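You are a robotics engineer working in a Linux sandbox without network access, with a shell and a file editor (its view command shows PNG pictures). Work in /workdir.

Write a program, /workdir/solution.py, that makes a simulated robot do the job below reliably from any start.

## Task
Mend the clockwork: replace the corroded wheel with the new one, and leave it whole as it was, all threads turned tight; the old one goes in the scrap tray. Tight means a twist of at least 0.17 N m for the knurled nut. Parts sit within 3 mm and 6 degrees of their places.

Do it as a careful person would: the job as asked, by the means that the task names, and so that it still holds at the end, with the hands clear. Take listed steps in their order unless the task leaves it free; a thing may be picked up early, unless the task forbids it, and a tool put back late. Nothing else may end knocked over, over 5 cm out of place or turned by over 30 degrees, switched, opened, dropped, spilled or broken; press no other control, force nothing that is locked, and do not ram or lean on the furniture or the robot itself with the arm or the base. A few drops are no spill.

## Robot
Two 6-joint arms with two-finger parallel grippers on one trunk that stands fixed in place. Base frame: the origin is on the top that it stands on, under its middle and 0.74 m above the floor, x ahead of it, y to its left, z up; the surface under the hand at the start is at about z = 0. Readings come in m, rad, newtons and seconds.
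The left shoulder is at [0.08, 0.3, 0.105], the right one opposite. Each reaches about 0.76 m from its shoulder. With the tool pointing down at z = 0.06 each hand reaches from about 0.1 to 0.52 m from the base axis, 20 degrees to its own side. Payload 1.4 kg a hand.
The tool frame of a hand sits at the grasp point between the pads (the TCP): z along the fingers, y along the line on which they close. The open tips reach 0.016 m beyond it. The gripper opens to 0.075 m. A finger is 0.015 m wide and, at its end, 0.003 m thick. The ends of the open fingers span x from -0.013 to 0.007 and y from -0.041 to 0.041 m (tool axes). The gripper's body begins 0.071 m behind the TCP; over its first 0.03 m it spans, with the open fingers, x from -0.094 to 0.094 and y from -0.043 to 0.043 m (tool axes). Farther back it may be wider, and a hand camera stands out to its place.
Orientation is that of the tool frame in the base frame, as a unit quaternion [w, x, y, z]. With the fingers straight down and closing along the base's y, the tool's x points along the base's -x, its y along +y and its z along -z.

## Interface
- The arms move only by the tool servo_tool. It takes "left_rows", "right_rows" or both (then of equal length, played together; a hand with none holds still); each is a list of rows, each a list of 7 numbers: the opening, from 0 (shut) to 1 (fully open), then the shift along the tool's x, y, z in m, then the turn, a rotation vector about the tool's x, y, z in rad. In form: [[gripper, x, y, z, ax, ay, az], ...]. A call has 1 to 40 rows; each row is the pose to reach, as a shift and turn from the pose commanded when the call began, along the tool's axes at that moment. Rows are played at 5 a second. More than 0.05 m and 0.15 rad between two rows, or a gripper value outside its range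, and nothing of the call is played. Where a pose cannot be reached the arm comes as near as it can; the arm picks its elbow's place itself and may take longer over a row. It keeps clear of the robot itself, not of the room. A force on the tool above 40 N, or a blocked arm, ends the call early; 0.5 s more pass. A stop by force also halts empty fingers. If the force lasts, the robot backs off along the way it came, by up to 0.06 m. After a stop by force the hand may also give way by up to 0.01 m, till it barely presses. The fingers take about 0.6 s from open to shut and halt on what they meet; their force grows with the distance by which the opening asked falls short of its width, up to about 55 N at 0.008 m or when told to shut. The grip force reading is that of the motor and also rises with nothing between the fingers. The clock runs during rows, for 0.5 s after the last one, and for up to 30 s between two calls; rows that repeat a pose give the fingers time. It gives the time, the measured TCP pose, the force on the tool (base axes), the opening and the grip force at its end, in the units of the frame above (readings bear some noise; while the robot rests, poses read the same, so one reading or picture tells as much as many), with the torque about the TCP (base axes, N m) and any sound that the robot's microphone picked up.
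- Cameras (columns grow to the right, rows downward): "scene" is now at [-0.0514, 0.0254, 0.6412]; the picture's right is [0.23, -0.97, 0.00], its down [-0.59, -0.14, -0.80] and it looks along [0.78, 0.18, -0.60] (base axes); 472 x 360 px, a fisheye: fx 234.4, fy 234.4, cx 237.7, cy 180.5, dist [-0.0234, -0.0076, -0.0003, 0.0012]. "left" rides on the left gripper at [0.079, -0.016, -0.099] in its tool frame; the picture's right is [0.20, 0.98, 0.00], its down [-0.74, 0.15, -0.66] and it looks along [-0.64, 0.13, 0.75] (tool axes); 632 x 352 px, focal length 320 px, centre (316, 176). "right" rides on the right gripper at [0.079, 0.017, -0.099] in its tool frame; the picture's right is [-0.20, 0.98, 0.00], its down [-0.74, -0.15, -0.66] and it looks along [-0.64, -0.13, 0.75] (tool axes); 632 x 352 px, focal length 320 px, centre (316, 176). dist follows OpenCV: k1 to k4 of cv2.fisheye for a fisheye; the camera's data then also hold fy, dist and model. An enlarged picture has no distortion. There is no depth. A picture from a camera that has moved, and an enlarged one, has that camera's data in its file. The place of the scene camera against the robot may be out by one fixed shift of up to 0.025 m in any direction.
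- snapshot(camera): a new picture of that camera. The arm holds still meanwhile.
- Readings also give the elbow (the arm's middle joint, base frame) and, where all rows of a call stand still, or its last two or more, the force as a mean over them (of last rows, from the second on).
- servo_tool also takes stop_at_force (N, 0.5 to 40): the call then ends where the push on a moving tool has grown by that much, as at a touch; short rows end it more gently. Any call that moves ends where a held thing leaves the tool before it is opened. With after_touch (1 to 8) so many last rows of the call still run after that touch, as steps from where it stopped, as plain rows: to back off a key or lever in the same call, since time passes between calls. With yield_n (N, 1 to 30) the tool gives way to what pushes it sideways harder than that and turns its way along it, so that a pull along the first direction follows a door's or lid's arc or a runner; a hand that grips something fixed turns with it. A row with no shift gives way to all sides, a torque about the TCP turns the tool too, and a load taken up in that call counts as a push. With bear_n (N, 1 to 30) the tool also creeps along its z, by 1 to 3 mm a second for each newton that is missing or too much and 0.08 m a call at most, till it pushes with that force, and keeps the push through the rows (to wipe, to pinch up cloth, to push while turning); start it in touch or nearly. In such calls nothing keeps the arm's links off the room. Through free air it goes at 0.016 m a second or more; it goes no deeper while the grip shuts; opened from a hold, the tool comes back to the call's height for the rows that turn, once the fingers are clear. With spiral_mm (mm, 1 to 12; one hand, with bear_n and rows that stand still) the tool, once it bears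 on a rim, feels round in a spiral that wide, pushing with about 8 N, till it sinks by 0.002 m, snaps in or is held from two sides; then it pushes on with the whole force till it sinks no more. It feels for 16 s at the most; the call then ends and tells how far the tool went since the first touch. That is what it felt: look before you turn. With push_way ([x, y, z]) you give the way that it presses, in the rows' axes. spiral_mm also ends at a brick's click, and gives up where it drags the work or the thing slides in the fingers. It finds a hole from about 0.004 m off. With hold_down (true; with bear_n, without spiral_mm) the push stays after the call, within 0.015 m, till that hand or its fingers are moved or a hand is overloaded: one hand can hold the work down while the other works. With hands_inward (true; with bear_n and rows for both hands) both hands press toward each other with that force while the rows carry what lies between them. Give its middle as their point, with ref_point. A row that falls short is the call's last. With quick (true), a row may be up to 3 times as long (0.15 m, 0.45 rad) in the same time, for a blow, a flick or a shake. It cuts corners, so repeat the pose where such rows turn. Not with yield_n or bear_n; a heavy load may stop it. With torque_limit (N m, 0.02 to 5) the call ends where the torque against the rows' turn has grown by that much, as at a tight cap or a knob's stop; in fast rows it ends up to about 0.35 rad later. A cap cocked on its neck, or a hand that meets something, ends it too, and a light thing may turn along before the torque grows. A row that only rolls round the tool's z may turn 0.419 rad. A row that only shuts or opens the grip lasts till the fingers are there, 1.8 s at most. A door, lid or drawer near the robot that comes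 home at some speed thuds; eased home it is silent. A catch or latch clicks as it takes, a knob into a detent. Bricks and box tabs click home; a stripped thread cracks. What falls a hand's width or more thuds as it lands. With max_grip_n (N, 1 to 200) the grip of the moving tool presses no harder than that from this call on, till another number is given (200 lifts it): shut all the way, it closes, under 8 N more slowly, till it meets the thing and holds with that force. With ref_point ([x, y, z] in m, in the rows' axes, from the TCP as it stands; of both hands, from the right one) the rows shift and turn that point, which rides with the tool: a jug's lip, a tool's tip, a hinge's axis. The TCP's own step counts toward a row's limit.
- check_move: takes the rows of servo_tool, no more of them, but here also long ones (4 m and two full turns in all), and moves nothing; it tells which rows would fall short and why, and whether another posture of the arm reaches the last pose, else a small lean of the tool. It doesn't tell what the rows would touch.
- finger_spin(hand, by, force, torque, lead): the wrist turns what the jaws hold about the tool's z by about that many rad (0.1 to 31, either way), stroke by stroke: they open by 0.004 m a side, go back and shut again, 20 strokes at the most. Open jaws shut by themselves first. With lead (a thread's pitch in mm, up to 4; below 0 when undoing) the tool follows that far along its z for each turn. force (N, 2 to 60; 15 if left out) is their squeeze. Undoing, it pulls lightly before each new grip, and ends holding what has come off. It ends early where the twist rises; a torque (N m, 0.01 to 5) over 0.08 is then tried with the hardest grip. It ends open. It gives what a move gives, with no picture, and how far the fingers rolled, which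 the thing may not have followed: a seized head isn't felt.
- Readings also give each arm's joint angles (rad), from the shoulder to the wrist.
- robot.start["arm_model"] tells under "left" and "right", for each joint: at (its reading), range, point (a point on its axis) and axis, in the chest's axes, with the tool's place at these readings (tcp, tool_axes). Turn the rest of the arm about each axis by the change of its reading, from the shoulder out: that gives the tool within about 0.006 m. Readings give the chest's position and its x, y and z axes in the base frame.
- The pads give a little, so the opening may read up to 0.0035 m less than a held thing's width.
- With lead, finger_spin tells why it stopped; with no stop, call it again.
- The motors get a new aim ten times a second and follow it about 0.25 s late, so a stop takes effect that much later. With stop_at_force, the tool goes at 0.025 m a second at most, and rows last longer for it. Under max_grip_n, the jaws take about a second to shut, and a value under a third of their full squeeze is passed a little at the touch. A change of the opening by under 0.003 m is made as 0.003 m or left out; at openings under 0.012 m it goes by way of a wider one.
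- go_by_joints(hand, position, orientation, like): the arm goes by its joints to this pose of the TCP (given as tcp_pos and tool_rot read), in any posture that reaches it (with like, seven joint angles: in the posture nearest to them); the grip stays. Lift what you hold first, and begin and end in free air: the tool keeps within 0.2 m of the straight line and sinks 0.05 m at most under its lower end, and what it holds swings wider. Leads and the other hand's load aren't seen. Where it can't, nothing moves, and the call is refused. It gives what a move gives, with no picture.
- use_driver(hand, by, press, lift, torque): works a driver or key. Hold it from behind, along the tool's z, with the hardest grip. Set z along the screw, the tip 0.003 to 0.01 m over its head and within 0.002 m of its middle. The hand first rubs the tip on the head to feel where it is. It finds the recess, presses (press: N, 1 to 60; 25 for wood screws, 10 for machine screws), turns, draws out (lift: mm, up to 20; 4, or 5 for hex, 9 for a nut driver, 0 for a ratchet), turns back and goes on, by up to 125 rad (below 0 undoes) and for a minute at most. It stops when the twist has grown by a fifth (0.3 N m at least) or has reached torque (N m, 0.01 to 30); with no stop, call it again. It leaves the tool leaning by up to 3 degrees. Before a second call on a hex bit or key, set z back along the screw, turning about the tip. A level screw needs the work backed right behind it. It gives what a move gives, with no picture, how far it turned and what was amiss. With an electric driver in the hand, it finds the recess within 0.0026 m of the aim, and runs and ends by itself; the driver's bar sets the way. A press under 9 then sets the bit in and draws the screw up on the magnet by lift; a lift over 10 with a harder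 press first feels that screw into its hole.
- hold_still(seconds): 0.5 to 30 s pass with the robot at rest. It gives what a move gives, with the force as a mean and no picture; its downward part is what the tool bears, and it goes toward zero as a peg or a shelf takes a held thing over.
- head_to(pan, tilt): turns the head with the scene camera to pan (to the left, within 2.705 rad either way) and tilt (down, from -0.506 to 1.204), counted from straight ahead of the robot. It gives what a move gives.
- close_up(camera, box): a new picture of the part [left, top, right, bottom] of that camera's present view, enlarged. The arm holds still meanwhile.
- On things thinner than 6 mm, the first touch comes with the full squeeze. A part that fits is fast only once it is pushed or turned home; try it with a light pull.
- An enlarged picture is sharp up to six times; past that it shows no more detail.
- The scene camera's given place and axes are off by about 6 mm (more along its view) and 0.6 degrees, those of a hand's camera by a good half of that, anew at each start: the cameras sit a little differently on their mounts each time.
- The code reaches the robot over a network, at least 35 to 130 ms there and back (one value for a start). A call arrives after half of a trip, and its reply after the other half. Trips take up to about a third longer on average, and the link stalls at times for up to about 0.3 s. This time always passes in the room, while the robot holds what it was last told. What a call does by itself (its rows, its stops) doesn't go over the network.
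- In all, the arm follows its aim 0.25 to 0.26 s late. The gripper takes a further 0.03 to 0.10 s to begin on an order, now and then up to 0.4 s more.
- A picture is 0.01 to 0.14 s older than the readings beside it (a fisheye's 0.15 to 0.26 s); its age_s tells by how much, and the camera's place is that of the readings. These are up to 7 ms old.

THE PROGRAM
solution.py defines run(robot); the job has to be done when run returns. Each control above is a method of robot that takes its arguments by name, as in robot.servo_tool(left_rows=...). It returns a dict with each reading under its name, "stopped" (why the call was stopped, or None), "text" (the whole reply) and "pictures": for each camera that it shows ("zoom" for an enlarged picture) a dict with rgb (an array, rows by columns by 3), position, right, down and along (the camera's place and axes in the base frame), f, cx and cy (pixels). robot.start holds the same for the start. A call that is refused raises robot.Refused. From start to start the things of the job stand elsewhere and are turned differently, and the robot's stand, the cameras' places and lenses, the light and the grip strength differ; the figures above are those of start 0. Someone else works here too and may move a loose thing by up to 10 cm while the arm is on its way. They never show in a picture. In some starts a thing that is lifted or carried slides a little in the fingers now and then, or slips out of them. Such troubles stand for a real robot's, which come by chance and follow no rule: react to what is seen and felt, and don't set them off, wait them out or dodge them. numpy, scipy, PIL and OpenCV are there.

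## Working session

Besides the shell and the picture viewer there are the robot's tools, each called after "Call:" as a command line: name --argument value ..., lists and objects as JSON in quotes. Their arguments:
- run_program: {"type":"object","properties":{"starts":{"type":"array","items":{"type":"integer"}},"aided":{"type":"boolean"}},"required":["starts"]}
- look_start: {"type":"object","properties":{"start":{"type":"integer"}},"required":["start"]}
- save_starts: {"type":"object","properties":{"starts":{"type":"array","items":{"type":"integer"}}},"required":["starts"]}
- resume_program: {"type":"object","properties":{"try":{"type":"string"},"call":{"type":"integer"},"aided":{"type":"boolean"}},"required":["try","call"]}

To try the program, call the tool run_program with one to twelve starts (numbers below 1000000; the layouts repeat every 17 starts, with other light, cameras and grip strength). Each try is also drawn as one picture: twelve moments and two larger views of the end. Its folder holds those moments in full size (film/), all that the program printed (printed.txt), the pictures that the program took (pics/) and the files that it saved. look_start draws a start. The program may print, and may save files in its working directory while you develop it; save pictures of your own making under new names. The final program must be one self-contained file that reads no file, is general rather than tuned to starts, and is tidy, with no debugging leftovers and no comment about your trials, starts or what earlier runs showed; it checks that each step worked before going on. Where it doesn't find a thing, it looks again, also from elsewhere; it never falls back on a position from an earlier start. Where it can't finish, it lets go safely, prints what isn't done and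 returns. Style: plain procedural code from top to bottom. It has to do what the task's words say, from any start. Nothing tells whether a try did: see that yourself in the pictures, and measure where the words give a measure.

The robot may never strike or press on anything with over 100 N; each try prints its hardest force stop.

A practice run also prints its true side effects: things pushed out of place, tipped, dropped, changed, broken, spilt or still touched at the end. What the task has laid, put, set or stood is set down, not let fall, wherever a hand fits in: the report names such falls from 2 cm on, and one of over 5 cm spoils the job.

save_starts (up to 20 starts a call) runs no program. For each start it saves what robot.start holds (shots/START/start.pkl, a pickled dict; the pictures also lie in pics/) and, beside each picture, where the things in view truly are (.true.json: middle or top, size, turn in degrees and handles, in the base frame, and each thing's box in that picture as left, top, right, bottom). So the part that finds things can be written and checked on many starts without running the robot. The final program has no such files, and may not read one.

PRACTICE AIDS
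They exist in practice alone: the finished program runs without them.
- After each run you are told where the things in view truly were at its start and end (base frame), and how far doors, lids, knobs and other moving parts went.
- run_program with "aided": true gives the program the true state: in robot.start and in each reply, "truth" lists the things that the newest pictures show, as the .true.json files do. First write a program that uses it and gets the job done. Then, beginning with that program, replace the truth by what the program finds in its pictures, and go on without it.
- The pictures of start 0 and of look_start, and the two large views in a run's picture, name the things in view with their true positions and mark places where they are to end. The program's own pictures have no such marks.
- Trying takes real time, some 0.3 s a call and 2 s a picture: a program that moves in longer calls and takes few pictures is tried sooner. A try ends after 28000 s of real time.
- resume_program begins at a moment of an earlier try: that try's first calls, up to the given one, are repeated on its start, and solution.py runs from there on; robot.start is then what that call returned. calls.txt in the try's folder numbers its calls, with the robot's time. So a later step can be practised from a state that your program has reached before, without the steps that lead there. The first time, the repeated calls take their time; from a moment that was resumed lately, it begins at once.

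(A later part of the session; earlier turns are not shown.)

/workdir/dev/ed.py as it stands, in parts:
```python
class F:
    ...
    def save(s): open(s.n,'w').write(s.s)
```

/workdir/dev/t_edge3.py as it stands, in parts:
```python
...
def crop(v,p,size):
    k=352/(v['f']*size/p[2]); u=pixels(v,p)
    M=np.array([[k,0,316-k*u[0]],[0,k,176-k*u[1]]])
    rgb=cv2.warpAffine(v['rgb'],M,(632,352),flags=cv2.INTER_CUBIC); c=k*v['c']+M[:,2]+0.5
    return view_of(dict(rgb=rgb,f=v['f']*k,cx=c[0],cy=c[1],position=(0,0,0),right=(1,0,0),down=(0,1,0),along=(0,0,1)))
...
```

Call:
run_program --starts '[200,201,202,203,204,205,206,207,208,209,210,211]'

```text
start 200: the program ran to its end; ended at 641 s after 545 calls; force stops 0; side effects: none; picture: runs/044_start200/film.png
truly, at the start (base frame, m): movement stand middle [0.414, 0.149, 0.048], turned -88.0 degrees; spring barrel middle [0.425, 0.189, 0.043], turned -88.0 degrees; third wheel middle [0.421, 0.126, 0.059], turned -88.0 degrees; escape wheel middle [0.406, 0.095, 0.066], turned -88.0 degrees; new wheel middle [0.225, 0.278, 0.013], turned -77.0 degrees; dial bridge middle [0.414, 0.149, 0.09], turned -88.0 degrees; knurled nut middle [0.411, 0.237, 0.091], turned -88.0 degrees; knurled nut middle [0.416, 0.061, 0.091], turned -88.0 degrees; corroded wheel middle [0.401, 0.158, 0.052], turned -88.0 degrees; movement scrap top [0.445, 0.53, 0.004], turned -90.0 degrees; lens board middle [0.35, -0.26, 0.037], turned 0.0 degrees; card carrier middle [0.44, -0.26, 0.029], turned 0.0 degrees; eye hood middle [0.249, -0.26, 0.031], turned 0.0 degrees; dividing fin middle [0.24, -0.4, 0.03], turned -90.0 degrees; leaflet middle [0.639, 0.34, 0.133], turned -90.0 degrees; scrap tray middle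 [0.445, 0.53, 0.011], turned -90.0 degrees
truly, at the end (base frame, m): movement stand middle [0.414, 0.149, 0.048], turned -88.0 degrees; spring barrel middle [0.425, 0.189, 0.043], turned -88.0 degrees; third wheel middle [0.422, 0.126, 0.059], turned -71.0 degrees; escape wheel middle [0.407, 0.096, 0.066], turned -74.0 degrees; new wheel middle [0.402, 0.157, 0.052], turned -127.0 degrees; dial bridge middle [0.414, 0.148, 0.09], turned -88.0 degrees; knurled nut middle [0.412, 0.237, 0.091], turned 114.0 degrees; knurled nut middle [0.417, 0.061, 0.091], turned 150.0 degrees; corroded wheel middle [0.446, 0.538, 0.017], turned 17.0 degrees; movement scrap top [0.445, 0.53, 0.004], turned -90.0 degrees; dividing fin middle [0.24, -0.4, 0.03], turned -90.0 degrees; eye hood middle [0.249, -0.26, 0.031], turned 0.0 degrees; lens board middle [0.35, -0.26, 0.037], turned 0.0 degrees; scrap tray middle [0.445, 0.53, 0.011], turned -90.0 degrees; slide rail middle [0.48, -0.545, 0.011], turned -90.0 degrees; card carrier middle [0.44, -0.26, 0.029], turned 0.0 degrees
Done.

start 201: the program ran to its end; ended at 683 s after 563 calls; force stops 0; side effects: none; picture: runs/044_start201/film.png
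truly, at the start (base frame, m): movement stand middle [0.358, 0.195, 0.048], turned -62.0 degrees; spring barrel middle [0.35, 0.236, 0.043], turned -62.0 degrees; third wheel middle [0.374, 0.177, 0.059], turned -62.0 degrees; escape wheel middle [0.374, 0.144, 0.066], turned -62.0 degrees; new wheel middle [0.153, 0.037, 0.013], turned -31.0 degrees; dial bridge middle [0.358, 0.195, 0.09], turned -62.0 degrees; knurled nut middle [0.317, 0.273, 0.091], turned -62.0 degrees; knurled nut middle [0.399, 0.117, 0.091], turned -62.0 degrees; corroded wheel middle [0.343, 0.197, 0.052], turned -62.0 degrees; movement scrap top [0.395, 0.43, 0.004], turned -90.0 degrees; card carrier middle [0.39, -0.36, 0.029], turned 0.0 degrees; lens board middle [0.3, -0.36, 0.037], turned 0.0 degrees; scrap tray middle [0.395, 0.43, 0.011], turned -90.0 degrees; eye hood middle [0.199, -0.36, 0.031], turned 0.0 degrees; peg board middle [0.28, -0.125, 0.012], turned -90.0 degrees; leaflet middle [0.596, 0.112, 0.133], turned -90.0 degrees
truly, at the end (base frame, m): movement stand middle [0.358, 0.195, 0.048], turned -62.0 degrees; spring barrel middle [0.35, 0.236, 0.043], turned -62.0 degrees; third wheel middle [0.375, 0.177, 0.059], turned -53.0 degrees; escape wheel middle [0.375, 0.144, 0.066], turned -65.0 degrees; new wheel middle [0.343, 0.197, 0.052], turned 24.0 degrees; dial bridge middle [0.359, 0.195, 0.09], turned -62.0 degrees; knurled nut middle [0.317, 0.273, 0.091], turned 135.0 degrees; knurled nut middle [0.399, 0.117, 0.091], turned 139.0 degrees; corroded wheel middle [0.395, 0.44, 0.017], turned -23.0 degrees; movement scrap top [0.395, 0.43, 0.004], turned -90.0 degrees; dividing fin middle [0.19, -0.5, 0.03], turned -90.0 degrees; eye hood middle [0.199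, -0.36, 0.031], turned 0.0 degrees; lens board middle [0.3, -0.36, 0.037], turned 0.0 degrees; scrap tray middle [0.395, 0.43, 0.011], turned -90.0 degrees; card carrier middle [0.39, -0.36, 0.029], turned 0.0 degrees; dinner candle middle [0.4, 0.6, 0.038], turned -90.0 degrees
Done.

start 202: the program ran to its end; ended at 647 s after 578 calls; force stops 0; side effects: none; picture: runs/044_start202/film.png
truly, at the start (base frame, m): movement stand middle [0.203, 0.06, 0.048], turned -21.0 degrees; spring barrel middle [0.17, 0.085, 0.043], turned -21.0 degrees; escape wheel middle [0.249, 0.033, 0.066], turned -21.0 degrees; new wheel middle [0.191, -0.094, 0.013], turned 62.0 degrees; dial bridge middle [0.203, 0.06, 0.09], turned -21.0 degrees; knurled nut middle [0.12, 0.091, 0.091], turned -21.0 degrees; knurled nut middle [0.285, 0.029, 0.091], turned -21.0 degrees; corroded wheel middle [0.19, 0.052, 0.052], turned -21.0 degrees; movement scrap top [0.445, 0.28, 0.004], turned -90.0 degrees; scrap tray middle [0.445, 0.28, 0.011], turned -90.0 degrees; peg board middle [0.323, -0.191, 0.012], turned -98.0 degrees; dinner candle middle [0.45, 0.45, 0.038], turned -90.0 degrees; short candle cup middle [0.34, 0.465, 0.018], turned -90.0 degrees; dinner candle middle [0.45, 0.51, 0.038], turned -90.0 degrees; lens board middle [0.35, -0.51, 0.037], turned 0.0 degrees; card carrier middle [0.44, -0.51, 0.029], turned 0.0 degrees
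truly, at the end (base frame, m): movement stand middle [0.203, 0.06, 0.048], turned -21.0 degrees; spring barrel middle [0.17, 0.085, 0.043], turned -21.0 degrees; third wheel middle [0.227, 0.057, 0.059], turned -28.0 degrees; escape wheel middle [0.249, 0.032, 0.066], turned -27.0 degrees; new wheel middle [0.19, 0.052, 0.052], turned 94.0 degrees; dial bridge middle [0.203, 0.059, 0.09], turned -21.0 degrees; knurled nut middle [0.12, 0.091, 0.091], turned -34.0 degrees; knurled nut middle [0.285, 0.029, 0.091], turned -45.0 degrees; corroded wheel middle [0.448, 0.283, 0.017], turned 42.0 degrees; movement scrap top [0.445, 0.28, 0.004], turned -90.0 degrees; eye hood middle [0.249, -0.51, 0.031], turned 0.0 degrees; drip pan middle [0.24, 0.461, 0.005], turned -90.0 degrees; drip pan middle [0.24, 0.543, 0.005], turned -90.0 degrees; short candle cup middle [0.34, 0.465, 0.018], turned -90.0 degrees; short candle cup middle [0.34, 0.54, 0.018], turned -90.0 degrees; lens board middle [0.35, -0.51, 0.037], turned 0.0 degrees
new wheel: it is not where it was
Done.

start 203: the program ran to its end; ended at 701 s after 595 calls; force stops 0; side effects: none; picture: runs/044_start203/film.png
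truly, at the start (base frame, m): movement stand middle [0.21, 0.01, 0.048], turned -84.0 degrees; spring barrel middle [0.218, 0.051, 0.043], turned -84.0 degrees; third wheel middle [0.219, -0.012, 0.059], turned -84.0 degrees; escape wheel middle [0.207, -0.044, 0.066], turned -84.0 degrees; new wheel middle [0.222, -0.31, 0.025], turned -105.0 degrees; dial bridge middle [0.21, 0.01, 0.09], turned -84.0 degrees; knurled nut middle [0.201, 0.098, 0.091], turned -84.0 degrees; knurled nut middle [0.219, -0.077, 0.091], turned -84.0 degrees; corroded wheel middle [0.197, 0.018, 0.052], turned -84.0 degrees; movement scrap top [0.445, 0.28, 0.004], turned -90.0 degrees; scrap tray middle [0.445, 0.28, 0.011], turned -90.0 degrees; dinner candle middle [0.45, 0.45, 0.038], turned -90.0 degrees; peg board middle [0.254, -0.302, 0.012], turned -60.0 degrees; short candle cup middle [0.34, 0.465, 0.018], turned -90.0 degrees; dinner candle middle [0.45, 0.51, 0.038], turned -90.0 degrees; lens board middle [0.35, -0.51, 0.037], turned 0.0 degrees
truly, at the end (base frame, m): movement stand middle [0.21, 0.01, 0.048], turned -84.0 degrees; spring barrel middle [0.218, 0.051, 0.043], turned -84.0 degrees; third wheel middle [0.219, -0.012, 0.059], turned -117.0 degrees; escape wheel middle [0.207, -0.043, 0.066], turned -89.0 degrees; new wheel middle [0.198, 0.018, 0.052], turned 7.0 degrees; dial bridge middle [0.211, 0.011, 0.09], turned -84.0 degrees; knurled nut middle [0.201, 0.098, 0.091], turned -104.0 degrees; knurled nut middle [0.22, -0.077, 0.091], turned -96.0 degrees; corroded wheel middle [0.448, 0.281, 0.017], turned -16.0 degrees; movement scrap top [0.445, 0.28, 0.004], turned -90.0 degrees; eye hood middle [0.249, -0.51, 0.031], turned 0.0 degrees;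 drip pan middle [0.24, 0.461, 0.005], turned -90.0 degrees; drip pan middle [0.24, 0.543, 0.005], turned -90.0 degrees; dividing fin middle [0.24, -0.65, 0.03], turned -90.0 degrees; short candle cup middle [0.34, 0.465, 0.018], turned -90.0 degrees; short candle cup middle [0.34, 0.54, 0.018], turned -90.0 degrees
bridge: the arm was stopped
Done.

start 204: the program ran to its end; ended at 604 s after 548 calls; force stops 0; side effects: none; picture: runs/044_start204/film.png
truly, at the start (base frame, m): movement stand middle [0.226, 0.327, 0.048], turned -100.0 degrees; third wheel middle [0.227, 0.302, 0.059], turned -100.0 degrees; escape wheel middle [0.207, 0.276, 0.066], turned -100.0 degrees; new wheel middle [0.214, 0.09, 0.013], turned -42.0 degrees; dial bridge middle [0.226, 0.327, 0.09], turned -100.0 degrees; knurled nut middle [0.21, 0.24, 0.091], turned -100.0 degrees; corroded wheel middle [0.215, 0.338, 0.052], turned -100.0 degrees; movement scrap top [0.395, 0.48, 0.004], turned -90.0 degrees; card carrier middle [0.39, -0.31, 0.029], turned 0.0 degrees; lens board middle [0.3, -0.31, 0.037], turned 0.0 degrees; scrap tray middle [0.395, 0.48, 0.011], turned -90.0 degrees; eye hood middle [0.199, -0.31, 0.031], turned 0.0 degrees; leaflet middle [0.553, 0.096, 0.133], turned -96.0 degrees; slide rail middle [0.43, -0.595, 0.011], turned -90.0 degrees; peg board middle [0.23, 0.01, 0.012], turned -112.0 degrees; leaflet middle [0.604, -0.585, 0.133], turned -90.0 degrees
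truly, at the end (base frame, m): movement stand middle [0.226, 0.326, 0.048], turned -100.0 degrees; spring barrel middle [0.245, 0.364, 0.043], turned -100.0 degrees; third wheel middle [0.228, 0.303, 0.059], turned -86.0 degrees; escape wheel middle [0.207, 0.276, 0.066], turned -96.0 degrees; new wheel middle [0.215, 0.338, 0.052], turned 78.0 degrees; dial bridge middle [0.226, 0.327, 0.09], turned -101.0 degrees; knurled nut middle [0.241, 0.413, 0.091], turned -118.0 degrees; knurled nut middle [0.21, 0.24, 0.091], turned 94.0 degrees; corroded wheel middle [0.395, 0.485, 0.017], turned -120.0 degrees; movement scrap top [0.395, 0.48, 0.004], turned -90.0 degrees; dividing fin middle [0.19, -0.45, 0.03], turned -90.0 degrees; eye hood middle [0.199, -0.31, 0.031], turned 0.0 degrees; lens board middle [0.3, -0.31, 0.037], turned 0.0 degrees; scrap tray middle [0.395, 0.48, 0.011], turned -90.0 degrees; card carrier middle [0.39, -0.31, 0.029], turned 0.0 degrees; dinner candle middle [0.4, 0.65, 0.038], turned -90.0 degrees
Done.

start 205: the program ran to its end; ended at 2783 s after 1556 calls; force stops 0; side effects: none; picture: runs/044_start205/film.png
truly, at the start (base frame, m): movement stand middle [0.367, 0.141, 0.048], turned -86.0 degrees; spring barrel middle [0.377, 0.181, 0.043], turned -86.0 degrees; third wheel middle [0.375, 0.118, 0.059], turned -86.0 degrees; escape wheel middle [0.361, 0.087, 0.066], turned -86.0 degrees; new wheel middle [0.198, -0.023, 0.013], turned 52.0 degrees; dial bridge middle [0.367, 0.141, 0.09], turned -86.0 degrees; knurled nut middle [0.362, 0.229, 0.091], turned -86.0 degrees; knurled nut middle [0.373, 0.053, 0.091], turned -86.0 degrees; corroded wheel middle [0.355, 0.149, 0.052], turned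 -86.0 degrees; movement scrap top [0.445, 0.38, 0.004], turned -90.0 degrees; scrap tray middle [0.445, 0.38, 0.011], turned -90.0 degrees; lens board middle [0.35, -0.41, 0.037], turned 0.0 degrees; card carrier middle [0.44, -0.41, 0.029], turned 0.0 degrees; peg board middle [0.33, -0.175, 0.012], turned -90.0 degrees; eye hood middle [0.249, -0.41, 0.031], turned 0.0 degrees; dinner candle middle [0.45, 0.55, 0.038], turned -90.0 degrees
truly, at the end (base frame, m): movement stand middle [0.367, 0.141, 0.048], turned -86.0 degrees; spring barrel middle [0.377, 0.181, 0.043], turned -86.0 degrees; third wheel middle [0.375, 0.118, 0.059], turned -76.0 degrees; escape wheel middle [0.362, 0.087, 0.066], turned 40.0 degrees; new wheel middle [0.355, 0.149, 0.052], turned 94.0 degrees; dial bridge middle [0.367, 0.141, 0.09], turned -86.0 degrees; knurled nut middle [0.256, 0.058, 0.007], turned 140.0 degrees; corroded wheel middle [0.447, 0.387, 0.017], turned -48.0 degrees; movement scrap top [0.445, 0.38, 0.004], turned -90.0 degrees; dividing fin middle [0.24, -0.55, 0.03], turned -90.0 degrees; eye hood middle [0.249, -0.41, 0.031], turned 0.0 degrees; short candle cup middle [0.34, 0.565, 0.018], turned -90.0 degrees; lens board middle [0.35, -0.41, 0.037], turned 0.0 degrees; drip pan middle [0.24, 0.725, 0.005], turned -90.0 degrees; dinner candle middle [0.45, 0.55, 0.038], turned -90.0 degrees; card carrier middle [0.451, -0.426, 0.029], turned -19.0 degrees
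first nut: the arm was stopped
first nut: it is nowhere to be seen
first nut: it is nowhere to be seen
first nut: it is nowhere to be seen
first nut: it is not where it was
first nut: it is nowhere to be seen
first nut: it is nowhere to be seen
first nut: it is nowhere to be seen
first nut: something is in the way
first nut: something is in the way
first nut: it is nowhere to be seen
first nut: it is nowhere to be seen
first nut: it is nowhere to be seen
first nut: it is nowhere to be seen
Not done: first nut, second nut

start 206: the program ran to its end; ended at 698 s after 637 calls; force stops 0; side effects: none; picture: runs/044_start206/film.png
truly, at the start (base frame, m): movement stand middle [0.387, 0.112, 0.048], turned -46.0 degrees; spring barrel middle [0.368, 0.149, 0.043], turned -46.0 degrees; escape wheel middle [0.417, 0.067, 0.066], turned -46.0 degrees; new wheel middle [0.081, -0.16, 0.013], turned -22.0 degrees; dial bridge middle [0.387, 0.112, 0.09], turned -46.0 degrees; knurled nut middle [0.326, 0.176, 0.091], turned -46.0 degrees; corroded wheel middle [0.372, 0.11, 0.052], turned -46.0 degrees; movement scrap top [0.445, 0.43, 0.004], turned -90.0 degrees; lens board middle [0.35, -0.36, 0.037], turned 0.0 degrees; card carrier middle [0.44, -0.36, 0.029], turned 0.0 degrees; scrap tray middle [0.445, 0.43, 0.011], turned -90.0 degrees; eye hood middle [0.249, -0.36, 0.031], turned 0.0 degrees; leaflet middle [0.658, 0.199, 0.133], turned -93.0 degrees; peg board middle [0.209, -0.105, 0.012], turned -78.0 degrees; dinner candle middle [0.45, 0.6, 0.038], turned -90.0 degrees; short candle cup middle [0.34, 0.615, 0.018], turned -90.0 degrees
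truly, at the end (base frame, m): movement stand middle [0.387, 0.112, 0.048], turned -47.0 degrees; spring barrel middle [0.368, 0.149, 0.043], turned -47.0 degrees; third wheel middle [0.408, 0.099, 0.059], turned -6.0 degrees; escape wheel middle [0.417, 0.067, 0.066], turned -138.0 degrees; new wheel middle [0.372, 0.111, 0.052], turned 7.0 degrees; dial bridge middle [0.387, 0.112, 0.09], turned -47.0 degrees; knurled nut middle [0.326, 0.176, 0.091], turned 151.0 degrees; knurled nut middle [0.447, 0.048, 0.091], turned 175.0 degrees; corroded wheel middle [0.45, 0.433, 0.017], turned 4.0 degrees; movement scrap top [0.445, 0.43, 0.004], turned -90.0 degrees; dividing fin middle [0.24, -0.5, 0.03], turned -90.0 degrees; eye hood middle [0.249, -0.36, 0.031], turned 0.0 degrees; lens board middle [0.35, -0.36, 0.037], turned 0.0 degrees; scrap tray middle [0.445, 0.43, 0.011], turned -90.0 degrees; card carrier middle [0.44, -0.36, 0.029], turned 0.0 degrees; dinner candle middle [0.45, 0.6, 0.038], turned -90.0 degrees
new wheel: it found no way there; nothing moved
new wheel: the arm fell short
Done.

start 207: the program ran to its end; ended at 666 s after 530 calls; force stops 0; side effects: none; picture: runs/044_start207/film.png
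truly, at the start (base frame, m): movement stand middle [0.265, -0.02, 0.048], turned -122.0 degrees; spring barrel middle [0.297, 0.007, 0.043], turned -122.0 degrees; third wheel middle [0.258, -0.043, 0.059], turned -122.0 degrees; escape wheel middle [0.229, -0.06, 0.066], turned -122.0 degrees; new wheel middle [0.346, -0.207, 0.013], turned 60.0 degrees; dial bridge middle [0.265, -0.02, 0.09], turned -122.0 degrees; knurled nut middle [0.312, 0.054, 0.091], turned -122.0 degrees; knurled nut middle [0.218, -0.094, 0.091], turned -122.0 degrees; corroded wheel middle [0.26, -0.006, 0.052], turned -122.0 degrees; movement scrap top [0.395, 0.23, 0.004], turned -90.0 degrees; scrap tray middle [0.395, 0.23, 0.011], turned -90.0 degrees; dinner candle middle [0.4, 0.4, 0.038], turned -90.0 degrees; peg board middle [0.28, -0.325, 0.012], turned -90.0 degrees; dinner candle middle [0.4, 0.46, 0.038], turned -90.0 degrees; short candle cup middle [0.29, 0.415, 0.018], turned -90.0 degrees; candle holder block middle [0.4, 0.46, 0.011], turned -90.0 degrees
truly, at the end (base frame, m): movement stand middle [0.265, -0.02, 0.048], turned -123.0 degrees; spring barrel middle [0.297, 0.007, 0.043], turned -122.0 degrees; third wheel middle [0.258, -0.043, 0.059], turned -128.0 degrees; escape wheel middle [0.229, -0.06, 0.066], turned -126.0 degrees; new wheel middle [0.26, -0.006, 0.052], turned 113.0 degrees; dial bridge middle [0.265, -0.021, 0.09], turned -123.0 degrees; knurled nut middle [0.313, 0.054, 0.091], turned 130.0 degrees; knurled nut middle [0.218, -0.094, 0.091], turned 105.0 degrees; corroded wheel middle [0.397, 0.236, 0.017], turned -72.0 degrees; movement scrap top [0.395, 0.23, 0.004], turned -90.0 degrees; drip pan middle [0.19, 0.493, 0.005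], turned -90.0 degrees; eye hood middle [0.199, -0.56, 0.031], turned 0.0 degrees; drip pan middle [0.19, 0.411, 0.005], turned -90.0 degrees; short candle cup middle [0.29, 0.49, 0.018], turned -90.0 degrees; tall candle cup middle [0.29, 0.565, 0.023], turned -90.0 degrees; short candle cup middle [0.29, 0.415, 0.018], turned -90.0 degrees
Done.

start 208: the program ran to its end; ended at 677 s after 552 calls; force stops 0; side effects: none; picture: runs/044_start208/film.png
truly, at the start (base frame, m): movement stand middle [0.328, 0.098, 0.048], turned -90.0 degrees; spring barrel middle [0.34, 0.138, 0.043], turned -90.0 degrees; third wheel middle [0.334, 0.075, 0.059], turned -90.0 degrees; escape wheel middle [0.319, 0.045, 0.066], turned -90.0 degrees; new wheel middle [0.11, -0.069, 0.013], turned -179.0 degrees; dial bridge middle [0.328, 0.098, 0.09], turned -90.0 degrees; knurled nut middle [0.328, 0.186, 0.091], turned -90.0 degrees; knurled nut middle [0.328, 0.01, 0.091], turned -90.0 degrees; corroded wheel middle [0.316, 0.107, 0.052], turned -90.0 degrees; movement scrap top [0.395, 0.43, 0.004], turned -90.0 degrees; card carrier middle [0.39, -0.36, 0.029], turned 0.0 degrees; lens board middle [0.3, -0.36, 0.037], turned 0.0 degrees; scrap tray middle [0.395, 0.43, 0.011], turned -90.0 degrees; eye hood middle [0.199, -0.36, 0.031], turned 0.0 degrees; peg board middle [0.28, -0.125, 0.012], turned -90.0 degrees; leaflet middle [0.591, 0.09, 0.133], turned -93.0 degrees
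truly, at the end (base frame, m): movement stand middle [0.328, 0.098, 0.048], turned -90.0 degrees; spring barrel middle [0.341, 0.138, 0.043], turned -90.0 degrees; third wheel middle [0.334, 0.075, 0.059], turned -88.0 degrees; escape wheel middle [0.319, 0.045, 0.066], turned 29.0 degrees; new wheel middle [0.316, 0.107, 0.052], turned -145.0 degrees; dial bridge middle [0.329, 0.098, 0.09], turned -90.0 degrees; knurled nut middle [0.329, 0.186, 0.091], turned 118.0 degrees; knurled nut middle [0.328, 0.01, 0.091], turned 107.0 degrees; corroded wheel middle [0.394, 0.441, 0.017], turned -21.0 degrees; movement scrap top [0.395, 0.43, 0.004], turned -90.0 degrees; dividing fin middle [0.19, -0.5, 0.03], turned -90.0 degrees; eye hood middle [0.199, -0.36, 0.031], turned 0.0 degrees; lens board middle [0.3, -0.36, 0.037], turned 0.0 degrees; scrap tray middle [0.395, 0.43, 0.011], turned -90.0 degrees; dinner candle middle [0.4, 0.6, 0.038], turned -90.0 degrees; card carrier middle [0.39, -0.36, 0.029], turned 0.0 degrees
Done.

start 209: the program ran to its end; ended at 601 s after 522 calls; force stops 0; side effects: none; picture: runs/044_start209/film.png
truly, at the start (base frame, m): movement stand middle [0.275, 0.239, 0.048], turned -112.0 degrees; spring barrel middle [0.301, 0.271, 0.043], turned -112.0 degrees; third wheel middle [0.272, 0.214, 0.059], turned -112.0 degrees; escape wheel middle [0.247, 0.193, 0.066], turned -112.0 degrees; new wheel middle [0.168, 0.002, 0.013], turned -52.0 degrees; dial bridge middle [0.275, 0.239, 0.09], turned -112.0 degrees; knurled nut middle [0.308, 0.32, 0.091], turned -112.0 degrees; knurled nut middle [0.242, 0.157, 0.091], turned -112.0 degrees; corroded wheel middle [0.267, 0.251, 0.052], turned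 -112.0 degrees; movement scrap top [0.445, 0.53, 0.004], turned -90.0 degrees; lens board middle [0.35, -0.26, 0.037], turned 0.0 degrees; card carrier middle [0.44, -0.26, 0.029], turned 0.0 degrees; eye hood middle [0.249, -0.26, 0.031], turned 0.0 degrees; dividing fin middle [0.24, -0.4, 0.03], turned -90.0 degrees; scrap tray middle [0.445, 0.53, 0.011], turned -90.0 degrees; leaflet middle [0.643, 0.158, 0.133], turned -88.0 degrees
truly, at the end (base frame, m): movement stand middle [0.275, 0.238, 0.048], turned -112.0 degrees; spring barrel middle [0.302, 0.271, 0.043], turned -112.0 degrees; third wheel middle [0.273, 0.214, 0.059], turned -112.0 degrees; escape wheel middle [0.247, 0.192, 0.066], turned -65.0 degrees; new wheel middle [0.267, 0.251, 0.052], turned 1.0 degrees; dial bridge middle [0.275, 0.239, 0.09], turned -112.0 degrees; knurled nut middle [0.308, 0.32, 0.091], turned 88.0 degrees; knurled nut middle [0.243, 0.157, 0.091], turned 43.0 degrees; corroded wheel middle [0.448, 0.536, 0.017], turned -7.0 degrees; movement scrap top [0.445, 0.53, 0.004], turned -90.0 degrees; dividing fin middle [0.24, -0.4, 0.03], turned -90.0 degrees; eye hood middle [0.249, -0.26, 0.031], turned 0.0 degrees; lens board middle [0.35, -0.26, 0.037], turned 0.0 degrees; scrap tray middle [0.445, 0.53, 0.011], turned -90.0 degrees; slide rail middle [0.48, -0.545, 0.011], turned -90.0 degrees; card carrier middle [0.44, -0.26, 0.029], turned 0.0 degrees
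Done.

start 210: the program ran to its end; ended at 689 s after 555 calls; force stops 0; side effects: none; picture: runs/044_start210/film.png
truly, at the start (base frame, m): movement stand middle [0.3, -0.017, 0.048], turned -82.0 degrees; spring barrel middle [0.307, 0.025, 0.043], turned -82.0 degrees; third wheel middle [0.31, -0.039, 0.059], turned -82.0 degrees; escape wheel middle [0.298, -0.071, 0.066], turned -82.0 degrees; new wheel middle [0.176, -0.239, 0.014], turned 113.0 degrees; dial bridge middle [0.3, -0.017, 0.09], turned -82.0 degrees; knurled nut middle [0.288, 0.071, 0.091], turned -82.0 degrees; knurled nut middle [0.312, -0.104, 0.091], turned -82.0 degrees; corroded wheel middle [0.287, -0.009, 0.052], turned -82.0 degrees; movement scrap top [0.445, 0.28, 0.004], turned -90.0 degrees; scrap tray middle [0.445, 0.28, 0.011], turned -90.0 degrees; peg board middle [0.291, -0.27, 0.012], turned -116.0 degrees; dinner candle middle [0.45, 0.45, 0.038], turned -90.0 degrees; short candle cup middle [0.34, 0.465, 0.018], turned -90.0 degrees; dinner candle middle [0.45, 0.51, 0.038], turned -90.0 degrees; lens board middle [0.35, -0.51, 0.037], turned 0.0 degrees
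truly, at the end (base frame, m): movement stand middle [0.301, -0.016, 0.048], turned -82.0 degrees; spring barrel middle [0.307, 0.025, 0.043], turned -82.0 degrees; third wheel middle [0.31, -0.039, 0.059], turned -88.0 degrees; escape wheel middle [0.299, -0.07, 0.066], turned -22.0 degrees; new wheel middle [0.288, -0.009, 0.052], turned 173.0 degrees; dial bridge middle [0.301, -0.017, 0.09], turned -82.0 degrees; knurled nut middle [0.288, 0.071, 0.091], turned 140.0 degrees; knurled nut middle [0.313, -0.104, 0.091], turned 168.0 degrees; corroded wheel middle [0.446, 0.283, 0.017], turned -32.0 degrees; movement scrap top [0.445, 0.28, 0.004], turned -90.0 degrees; eye hood middle [0.249, -0.51, 0.031], turned 0.0 degrees; drip pan middle [0.24, 0.461, 0.005], turned -90.0 degrees; dividing fin middle [0.24, -0.65, 0.03], turned -90.0 degrees; lens board middle [0.35, -0.51, 0.037], turned 0.0 degrees; short candle cup middle [0.34, 0.465, 0.018], turned -90.0 degrees; short candle cup middle [0.34, 0.54, 0.018], turned -90.0 degrees
Done.

start 211: the program ran to its end; ended at 651 s after 526 calls; force stops 0; side effects: none; picture: runs/044_start211/film.png
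truly, at the start (base frame, m): movement stand middle [0.23, 0.073, 0.048], turned -108.0 degrees; spring barrel middle [0.253, 0.108, 0.043], turned -108.0 degrees; third wheel middle [0.229, 0.049, 0.059], turned -108.0 degrees; escape wheel middle [0.205, 0.025, 0.066], turned -108.0 degrees; new wheel middle [0.283, -0.309, 0.025], turned -169.0 degrees; dial bridge middle [0.23, 0.073, 0.09], turned -108.0 degrees; knurled nut middle [0.256, 0.157, 0.091], turned -108.0 degrees; knurled nut middle [0.203, -0.011, 0.091], turned -108.0 degrees; corroded wheel middle [0.221, 0.085, 0.052], turned -108.0 degrees; movement scrap top [0.445, 0.28, 0.004], turned -90.0 degrees; scrap tray middle [0.445, 0.28, 0.011], turned -90.0 degrees; peg board middle [0.277, -0.276, 0.012], turned -120.0 degrees; dinner candle middle [0.45, 0.45, 0.038], turned -90.0 degrees; short candle cup middle [0.34, 0.465, 0.018], turned -90.0 degrees; dinner candle middle [0.45, 0.51, 0.038], turned -90.0 degrees; lens board middle [0.35, -0.51, 0.037], turned 0.0 degrees
truly, at the end (base frame, m): movement stand middle [0.23, 0.073, 0.048], turned -108.0 degrees; spring barrel middle [0.253, 0.107, 0.043], turned -108.0 degrees; third wheel middle [0.229, 0.049, 0.059], turned -130.0 degrees; escape wheel middle [0.205, 0.025, 0.066], turned -98.0 degrees; new wheel middle [0.221, 0.085, 0.052], turned -166.0 degrees; dial bridge middle [0.23, 0.072, 0.09], turned -108.0 degrees; knurled nut middle [0.257, 0.157, 0.091], turned 81.0 degrees; knurled nut middle [0.203, -0.011, 0.091], turned 113.0 degrees; corroded wheel middle [0.449, 0.287, 0.017], turned -61.0 degrees; movement scrap top [0.445, 0.28, 0.004], turned -90.0 degrees; eye hood middle [0.249, -0.51, 0.031], turned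 0.0 degrees; drip pan middle [0.24, 0.461, 0.005], turned -90.0 degrees; dividing fin middle [0.24, -0.65, 0.03], turned -90.0 degrees; short candle cup middle [0.34, 0.465, 0.018], turned -90.0 degrees; short candle cup middle [0.34, 0.54, 0.018], turned -90.0 degrees; lens board middle [0.35, -0.51, 0.037], turned 0.0 degrees
Done.
```

```bash
cd /workdir; ls runs/044_start205 runs/044_start205/film; ls runs/044_start205/pics | wc -l; cat runs/044_start205/printed.txt; awk '{print}' runs/044_start205/calls.txt | cut -c1-160 | grep -n -v "servo_tool$\|check_move$\|snapshot$\|close_up$" | head -80
```

```text
runs/044_start205:
calls.txt
film
film.png
pics
printed.txt
solution.py

runs/044_start205/film:
00_0s.png
01_72s.png
02_170s.png
03_402s.png
04_637s.png
05_828s.png
06_1143s.png
07_1533s.png
08_1839s.png
09_2192s.png
10_2447s.png
11_2783s.png
1422
first nut: the arm was stopped
first nut: it is nowhere to be seen
first nut: it is nowhere to be seen
first nut: it is nowhere to be seen
first nut: it is not where it was
first nut: it is nowhere to be seen
first nut: it is nowhere to be seen
first nut: it is nowhere to be seen
first nut: something is in the way
first nut: something is in the way
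first nut: it is nowhere to be seen
first nut: it is nowhere to be seen
first nut: it is nowhere to be seen
first nut: it is nowhere to be seen
Not done: first nut, second nut
5:5 9.2 s head_to
386:386 422.9 s go_by_joints
387:387 423.9 s head_to
445:445 538.1 s go_by_joints
446:446 539.2 s head_to
508:508 648.4 s go_by_joints
509:509 649.5 s head_to
577:577 784.4 s go_by_joints
578:578 785.5 s head_to
777:777 1252.6 s go_by_joints
778:778 1253.7 s head_to
845:845 1387.7 s go_by_joints
846:846 1388.8 s head_to
917:917 1531.8 s go_by_joints
918:918 1532.8 s head_to
984:984 1655.3 s go_by_joints
985:985 1656.4 s head_to
1074:1074 1822.2 s go_by_joints
1085:1085 1838.1 s go_by_joints
1086:1086 1839.1 s head_to
1167:1167 2014.7 s go_by_joints
1168:1168 2015.8 s head_to
1252:1252 2190.6 s go_by_joints
1253:1253 2191.7 s head_to
1325:1325 2322.5 s go_by_joints
1326:1326 2323.6 s head_to
1556:1556 2782.8 s go_by_joints
```

View /workdir/runs/044_start205/film.png

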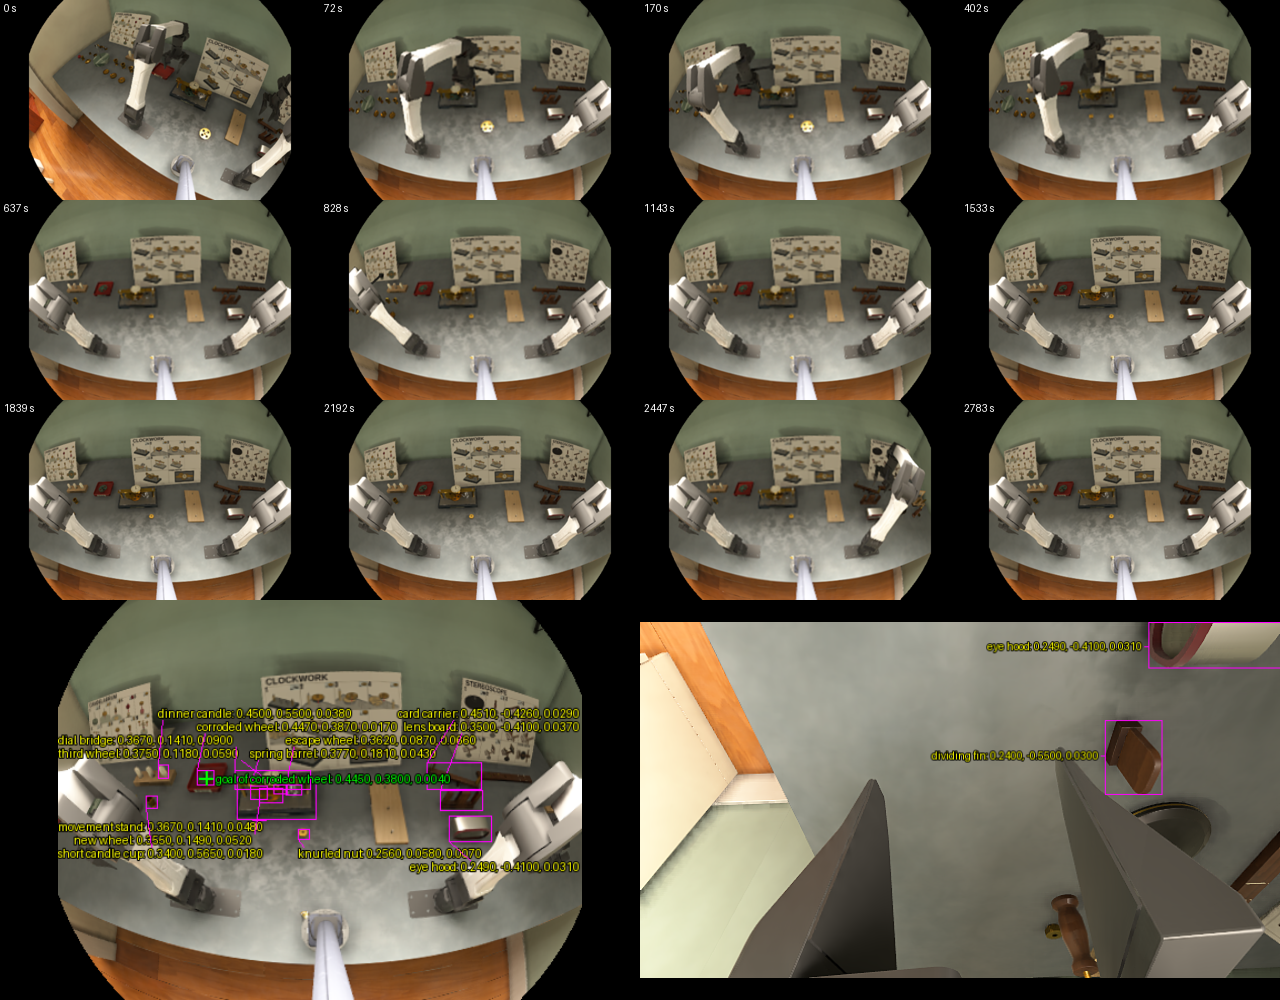

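```bash
cd /workdir; python3 -c "
from PIL import Image
ims=[Image.open('runs/044_start205/film/'+n) for n in ['03_402s.png','04_637s.png','11_2783s.png']]
print(ims[0].size)
W,H=ims[0].size
o=Image.new('RGB',(1200,400))
for i,im in enumerate(ims):
    o.paste(im.crop((int(W*.38),int(H*.66),int(W*.38)+100,int(H*.66)+100)).resize((400,400),Image.BICUBIC),(400*i,0))
o.save('pics/m.png')
"; sed -n 372,400p runs/044_start205/calls.txt; ls runs/044_start205/pics | sed -n 380,470p | tr '\n' ' '
```

```text
(640, 400)
372 407.2 s close_up
373 408.6 s servo_tool
374 408.7 s close_up
375 410.3 s servo_tool
376 410.4 s close_up
377 411.4 s servo_tool
378 412.2 s servo_tool
379 413.1 s servo_tool
380 414.5 s servo_tool
381 414.6 s close_up
382 416.0 s servo_tool
383 418.0 s servo_tool
384 419.0 s servo_tool
385 422.1 s servo_tool
386 422.9 s go_by_joints
387 423.9 s head_to
388 424.0 s snapshot
389 424.1 s close_up
390 424.2 s close_up
391 424.3 s close_up
392 424.5 s close_up
393 424.6 s close_up
394 424.7 s close_up
395 426.9 s close_up
396 430.2 s check_move
397 433.4 s servo_tool
398 433.5 s close_up
399 437.2 s check_move
400 438.4 s servo_tool
1320_zoom.png 1321_zoom.json 1321_zoom.png 1322_zoom.json 1322_zoom.png 1323_zoom.json 1323_zoom.png 1324_zoom.json 1324_zoom.png 1325_zoom.json 1325_zoom.png 1326_zoom.json 1326_zoom.png 1329_zoom.json 1329_zoom.png 1330_zoom.json 1330_zoom.png 1333_zoom.json 1333_zoom.png 1334_zoom.json 1334_zoom.png 1335_zoom.json 1335_zoom.png 1338_zoom.json 1338_zoom.png 1339_zoom.json 1339_zoom.png 1340_zoom.json 1340_zoom.png 1341_zoom.json 1341_zoom.png 1344_zoom.json 1344_zoom.png 1345_zoom.json 1345_zoom.png 1346_zoom.json 1346_zoom.png 1350_zoom.json 1350_zoom.png 1351_zoom.json 1351_zoom.png 1354_zoom.json 1354_zoom.png 1368_zoom.json 1368_zoom.png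 1369_zoom.json 1369_zoom.png 1370_zoom.json 1370_zoom.png 1373_zoom.json 1373_zoom.png 1374_zoom.json 1374_zoom.png 1375_zoom.json 1375_zoom.png 1376_zoom.json 1376_zoom.png 1377_zoom.json 1377_zoom.png 1378_zoom.json 1378_zoom.png 137_left.json 137_left.png 1381_zoom.json 1381_zoom.png 1382_zoom.json 1382_zoom.png 1383_zoom.json 1383_zoom.png 1388_zoom.json 1388_zoom.png 1389_zoom.json 1389_zoom.png 1393_scene.json 1393_scene.png 1394_zoom.json 1394_zoom.png 1395_zoom.json 1395_zoom.png 1396_zoom.json 1396_zoom.png 1397_zoom.json 1397_zoom.png 1398_zoom.json 1398_zoom.png 1399_zoom.json 1399_zoom.png 1400_zoom.json 1400_zoom.png 1403_zoom.json 1403_zoom.png 
```

View /workdir/pics/m.png

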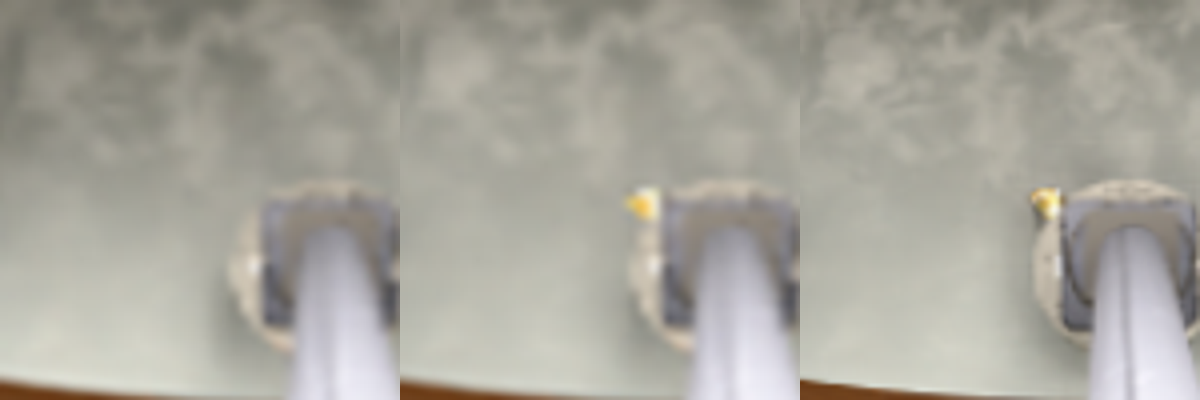

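```bash
cd /workdir/dev; cat scene.py
```

```text
# ---------------------------------------------------------------- finding things in a picture

CELL, PAD = 0.0016, 90
GRID = np.stack(np.meshgrid(np.arange(0.02, 0.57, CELL), np.arange(-0.54, 0.66, CELL), indexing="ij"), -1)


def top_view(views, z):
    """The pictures laid on the level plane at height z, each cell from the picture that has it nearest its middle."""
    P = np.dstack([GRID, np.full(GRID.shape[:2], z)])
    rgb, best = np.zeros(P.shape, np.uint8), np.ones(P.shape[:2])
    for view in views:
        u = pixels(view, apply(inv(view["pose"]), P)).astype(np.float32)
        off = np.abs(2 * u / (np.array(view["free"].shape[::-1]) - 1) - 1).max(2)
        off[cv2.remap(view["free"], u[..., 0], u[..., 1], cv2.INTER_NEAREST) == 0] = 1
        rgb[off < best] = cv2.remap(view["rgb"], u[..., 0], u[..., 1], cv2.INTER_LINEAR)[off < best]
        best = np.minimum(best, off)
    return rgb


def edge_maps(grad):
    """For 12 directions, how clearly an edge runs that way at each cell."""
    total = grad[..., 0] + grad[..., 2] + 1e-12
    clear = total / (total + 0.035 ** 2)
    maps = []
    for a in np.arange(12) * np.pi / 12:
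        across = grad @ np.float32([np.cos(a) ** 2, -np.sin(2 * a), np.sin(a) ** 2])
        maps.append(np.pad(cv2.GaussianBlur(clear * (across / total) ** 6 - 0.2 * clear, (0, 0), 0.8), PAD))
    return maps


def match(maps, cells, stride, weights):
    """At each place of the padded maps, the weighted sum of their values at these offsets from it."""
    h, w = np.array(maps[0].shape) - 2 * PAD
    score = np.zeros(maps[0][:h:stride, :w:stride].shape, np.float32)
    for m, (i, j), weight in zip(maps, np.clip(np.round(cells).astype(int) + PAD, 0, 2 * PAD), np.float32(weights)):
        score += weight * m[i:i + h:stride, j:j + w:stride]
    return score


def peaks(scores, count, apart):
    """Row, column and number of the highest values in a series of score maps, that many cells apart."""
    best, which = -np.inf, 0
    for k, score in enumerate(scores):
        which, best = np.where(score > best, k, which), np.maximum(best, np.float32(score))
    found = []
    for _ in range(count):
        i, j = np.unravel_index(best.argmax(), best.shape)
        found.append((i, j, which[i, j]))
        cv2.circle(best, (int(j), int(i)), apart, -1, -1)
    return found


def way_of(rows, columns):
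    return np.round(np.arctan2(columns, rows) * 12 / np.pi).astype(int) % 12


def scan(views, E, yaws, count):
    """The likeliest places (x, y, yaw) on the table for the level edges E."""
    stride = 1 if len(yaws) == 1 else 2
    level = np.round(E[:, 2] / 0.012)
    maps = {k: edge_maps(gradients(top_view(views, E[level == k, 2].mean()), 0.7)) for k in set(level)}
    turned = [(E[:, :3] @ rot((0, 0, yaw)).T, E[:, 3:] @ rot((0, 0, yaw)).T) for yaw in yaws]
    scores = (match([maps[k][way] for k, way in zip(level, way_of(t[:, 0], t[:, 1]))], p[:, :2] / CELL, stride, np.ones(len(E)))
              for p, t in turned)
    return [(*GRID[i * stride, j * stride], yaws[k]) for i, j, k in peaks(scores, count, 12 // stride)]


def faces(name, T):
    """Whether a flat part at T shows its face to the camera. Seen edge on, any straight edge would pass for it."""
    return name in NUTS or abs(T[:3, 2] @ unit(T[:3, 3])) > 0.3


def drafts(view, name, point, up, sizes, others, places, each):
    """Rough fits of a part that lies either way up along up, about as far off as point (both in the camera's frame):
    at each of its likeliest places, so many with different axes."""
    plain, (cone, count, spins, radius) = SHAPE[name]["plain"], SHAPE[name]["search"]
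    rough, coarse = (shrunk_view(view, k * radius * point[2] / (view["f"] * SHAPE[name]["radius"])) for k in (1, 1.7))
    maps, guesses, scores, found = edge_maps(rough["grad"]), [], [], []
    for side, k, spin in product((1, -1), np.arange(0.5, count), np.arange(spins) * np.pi / spins):
        tilt = np.arccos(1 - k / count * (1 - np.cos(cone))) * np.array([np.cos(2.4 * k), np.sin(2.4 * k), 0])
        T = frame(point, tipping((0, 0, 1), side * up) @ rot(tilt)) @ flat(0, 0, 0, spin) @ inv(MIDDLE)
        E = outline(plain, inv(T)[:3, 3])
        _, u, n = normals(rough, E[~hidden(E[:, :3], inv(T)[:3, 3], plain, -0.0004)], T)
        ways = way_of(n[:, 0], -n[:, 1])
        weights = np.bincount(ways // 2)[ways // 2] ** -0.5
        for size in sizes if faces(name, T) else ():
            guesses.append((T[:3, :3], size))
            offsets = (u - pixels(rough, point))[:, ::-1] * size
            scores.append(np.float16(match([maps[way] for way in ways], offsets, 1, weights / (weights.sum() + 3))))
    axes = np.array([R[:, 2] for R, _ in guesses])
    for i, j, _ in peaks(scores, places, radius // 2):
        i, j = max(i - radius // 4, 0), max(j - radius // 4, 0)
        near = np.array([score[i:i + radius // 2 + 1, j:j + radius // 2 + 1] for score in scores])
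        for _ in range(each):
            k, down, across = np.unravel_index(near.argmax(), near.shape)
            near[axes @ axes[k] > 0.96] = -1
            R, size = guesses[k]
            p = np.r_[((j + across, i + down) - rough["c"]) / rough["f"], 1] * point[2] / size
            T = frame(p, tipping(unit(point), unit(p)) @ R) @ inv(MIDDLE)
            C = along_ray(T, 0.04 * p[2], spread(0.001, (6, 6, 0.1 + 3 * (spins > 1))))
            found.append(fit(coarse, [(plain, np.eye(4))], T, C, others))
    return sorted(found, key=lambda found: -found["even"])


def detailed(view, name, draft, others):
    """The fit of a part's whole shape, however it is turned about its axis, near a rough pose."""
    C = along_ray(draft, 0.015 * draft[2, 3], spread(0.0006, 3))
    return fit(view, [(SHAPE[name], np.eye(4))], draft, C, others, 2 + 8 // len(SHAPE[name]["turns"]), SHAPE[name]["turns"])


def either_way_up(view, name, draft, others):
    """The detailed fit of a part near a rough pose or turned over from it, whichever the picture bears out better."""
    fits = [detailed(view, name, T, others) for T in (draft, draft @ FLIP)]
    marks = [fit(view, [(SHAPE[name]["marks"], np.eye(4))], found["pose"], spread(0.0002, 0.3), others, 1) for found in fits]
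    return fits[np.argmax([found["even"] + 0.5 * mark["score"] for found, mark in zip(fits, marks)])]


def tray_in(views):
    """Pose of the floor of the red scrap tray, or None."""
    rgb = top_view(views, 0.016).astype(np.float32)
    r, g, b = np.moveaxis(rgb + 10, 2, 0)
    red = (r > 1.7 * g) & (g - b < 0.25 * (r - b))
    area = cv2.blur(np.float32(1.4 * red - 0.4 * rgb.any(2)), (int(0.115 / CELL),) * 2)
    return flat(*GRID[area > area.max() - 0.005].mean(0), 0.004) if area.max() > 0.3 else None


def tinted(rgb):
    """How much the colour differs, at each pixel, from that of most of the picture."""
    colour = cv2.GaussianBlur(np.log(rgb.astype(np.float32) + 10), (0, 0), 1.5)
    tint = colour - colour.mean(2, keepdims=True)
    return np.linalg.norm(tint - np.median(tint, (0, 1)), axis=2)


def lone_spots(view, name, point, up):
    """Where a coloured spot of a part's size lies by itself, level with point (all in the camera's frame)."""
    size, spots = view["f"] * SHAPE[name]["radius"] / point[2], np.float32(tinted(view["rgb"]) > 0.3)
    alone = cv2.GaussianBlur(spots, (0, 0), 0.5 * size) - 1.5 * cv2.GaussianBlur(spots, (0, 0), 1.5 * size)
    rays = [np.r_[((j, i) - view["c"]) / view["f"], 1] for i, j, _ in peaks([alone], 2, int(2 * size)) if alone[i, j] > 0.33]
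    return [ray * (up @ point) / (up @ ray) for ray in rays]


def bare_table(views):
    """Mask of the cells where the table is bare."""
    rgb = top_view(views, 0.0)
    grad = gradients(rgb, 1.0)
    bare = (tinted(rgb) < 0.15) & (grad[..., 0] + grad[..., 2] < 0.08 ** 2)
    bare = cv2.erode((bare & rgb.any(2)).astype(np.uint8), np.ones((5, 5), np.uint8))
    _, label, stats, _ = cv2.connectedComponentsWithStats(bare, connectivity=4)
    return (bare > 0) & (stats[label, cv2.CC_STAT_AREA] * CELL ** 2 > 0.03)


def changes(now, before, where):
    """The places (x, y) within the mask where, at which two top views differ."""
    ratio = np.log((now + np.float32(20)) / (before + np.float32(20)))
    changed = where & (np.linalg.norm(ratio - np.median(ratio, (0, 1)), axis=2) > 0.25)
    changed = cv2.GaussianBlur(np.float32(changed), (0, 0), 6)
    return [GRID[i, j] for i, j, _ in peaks([changed], 20, 35) if changed[i, j] > 0.35]
```

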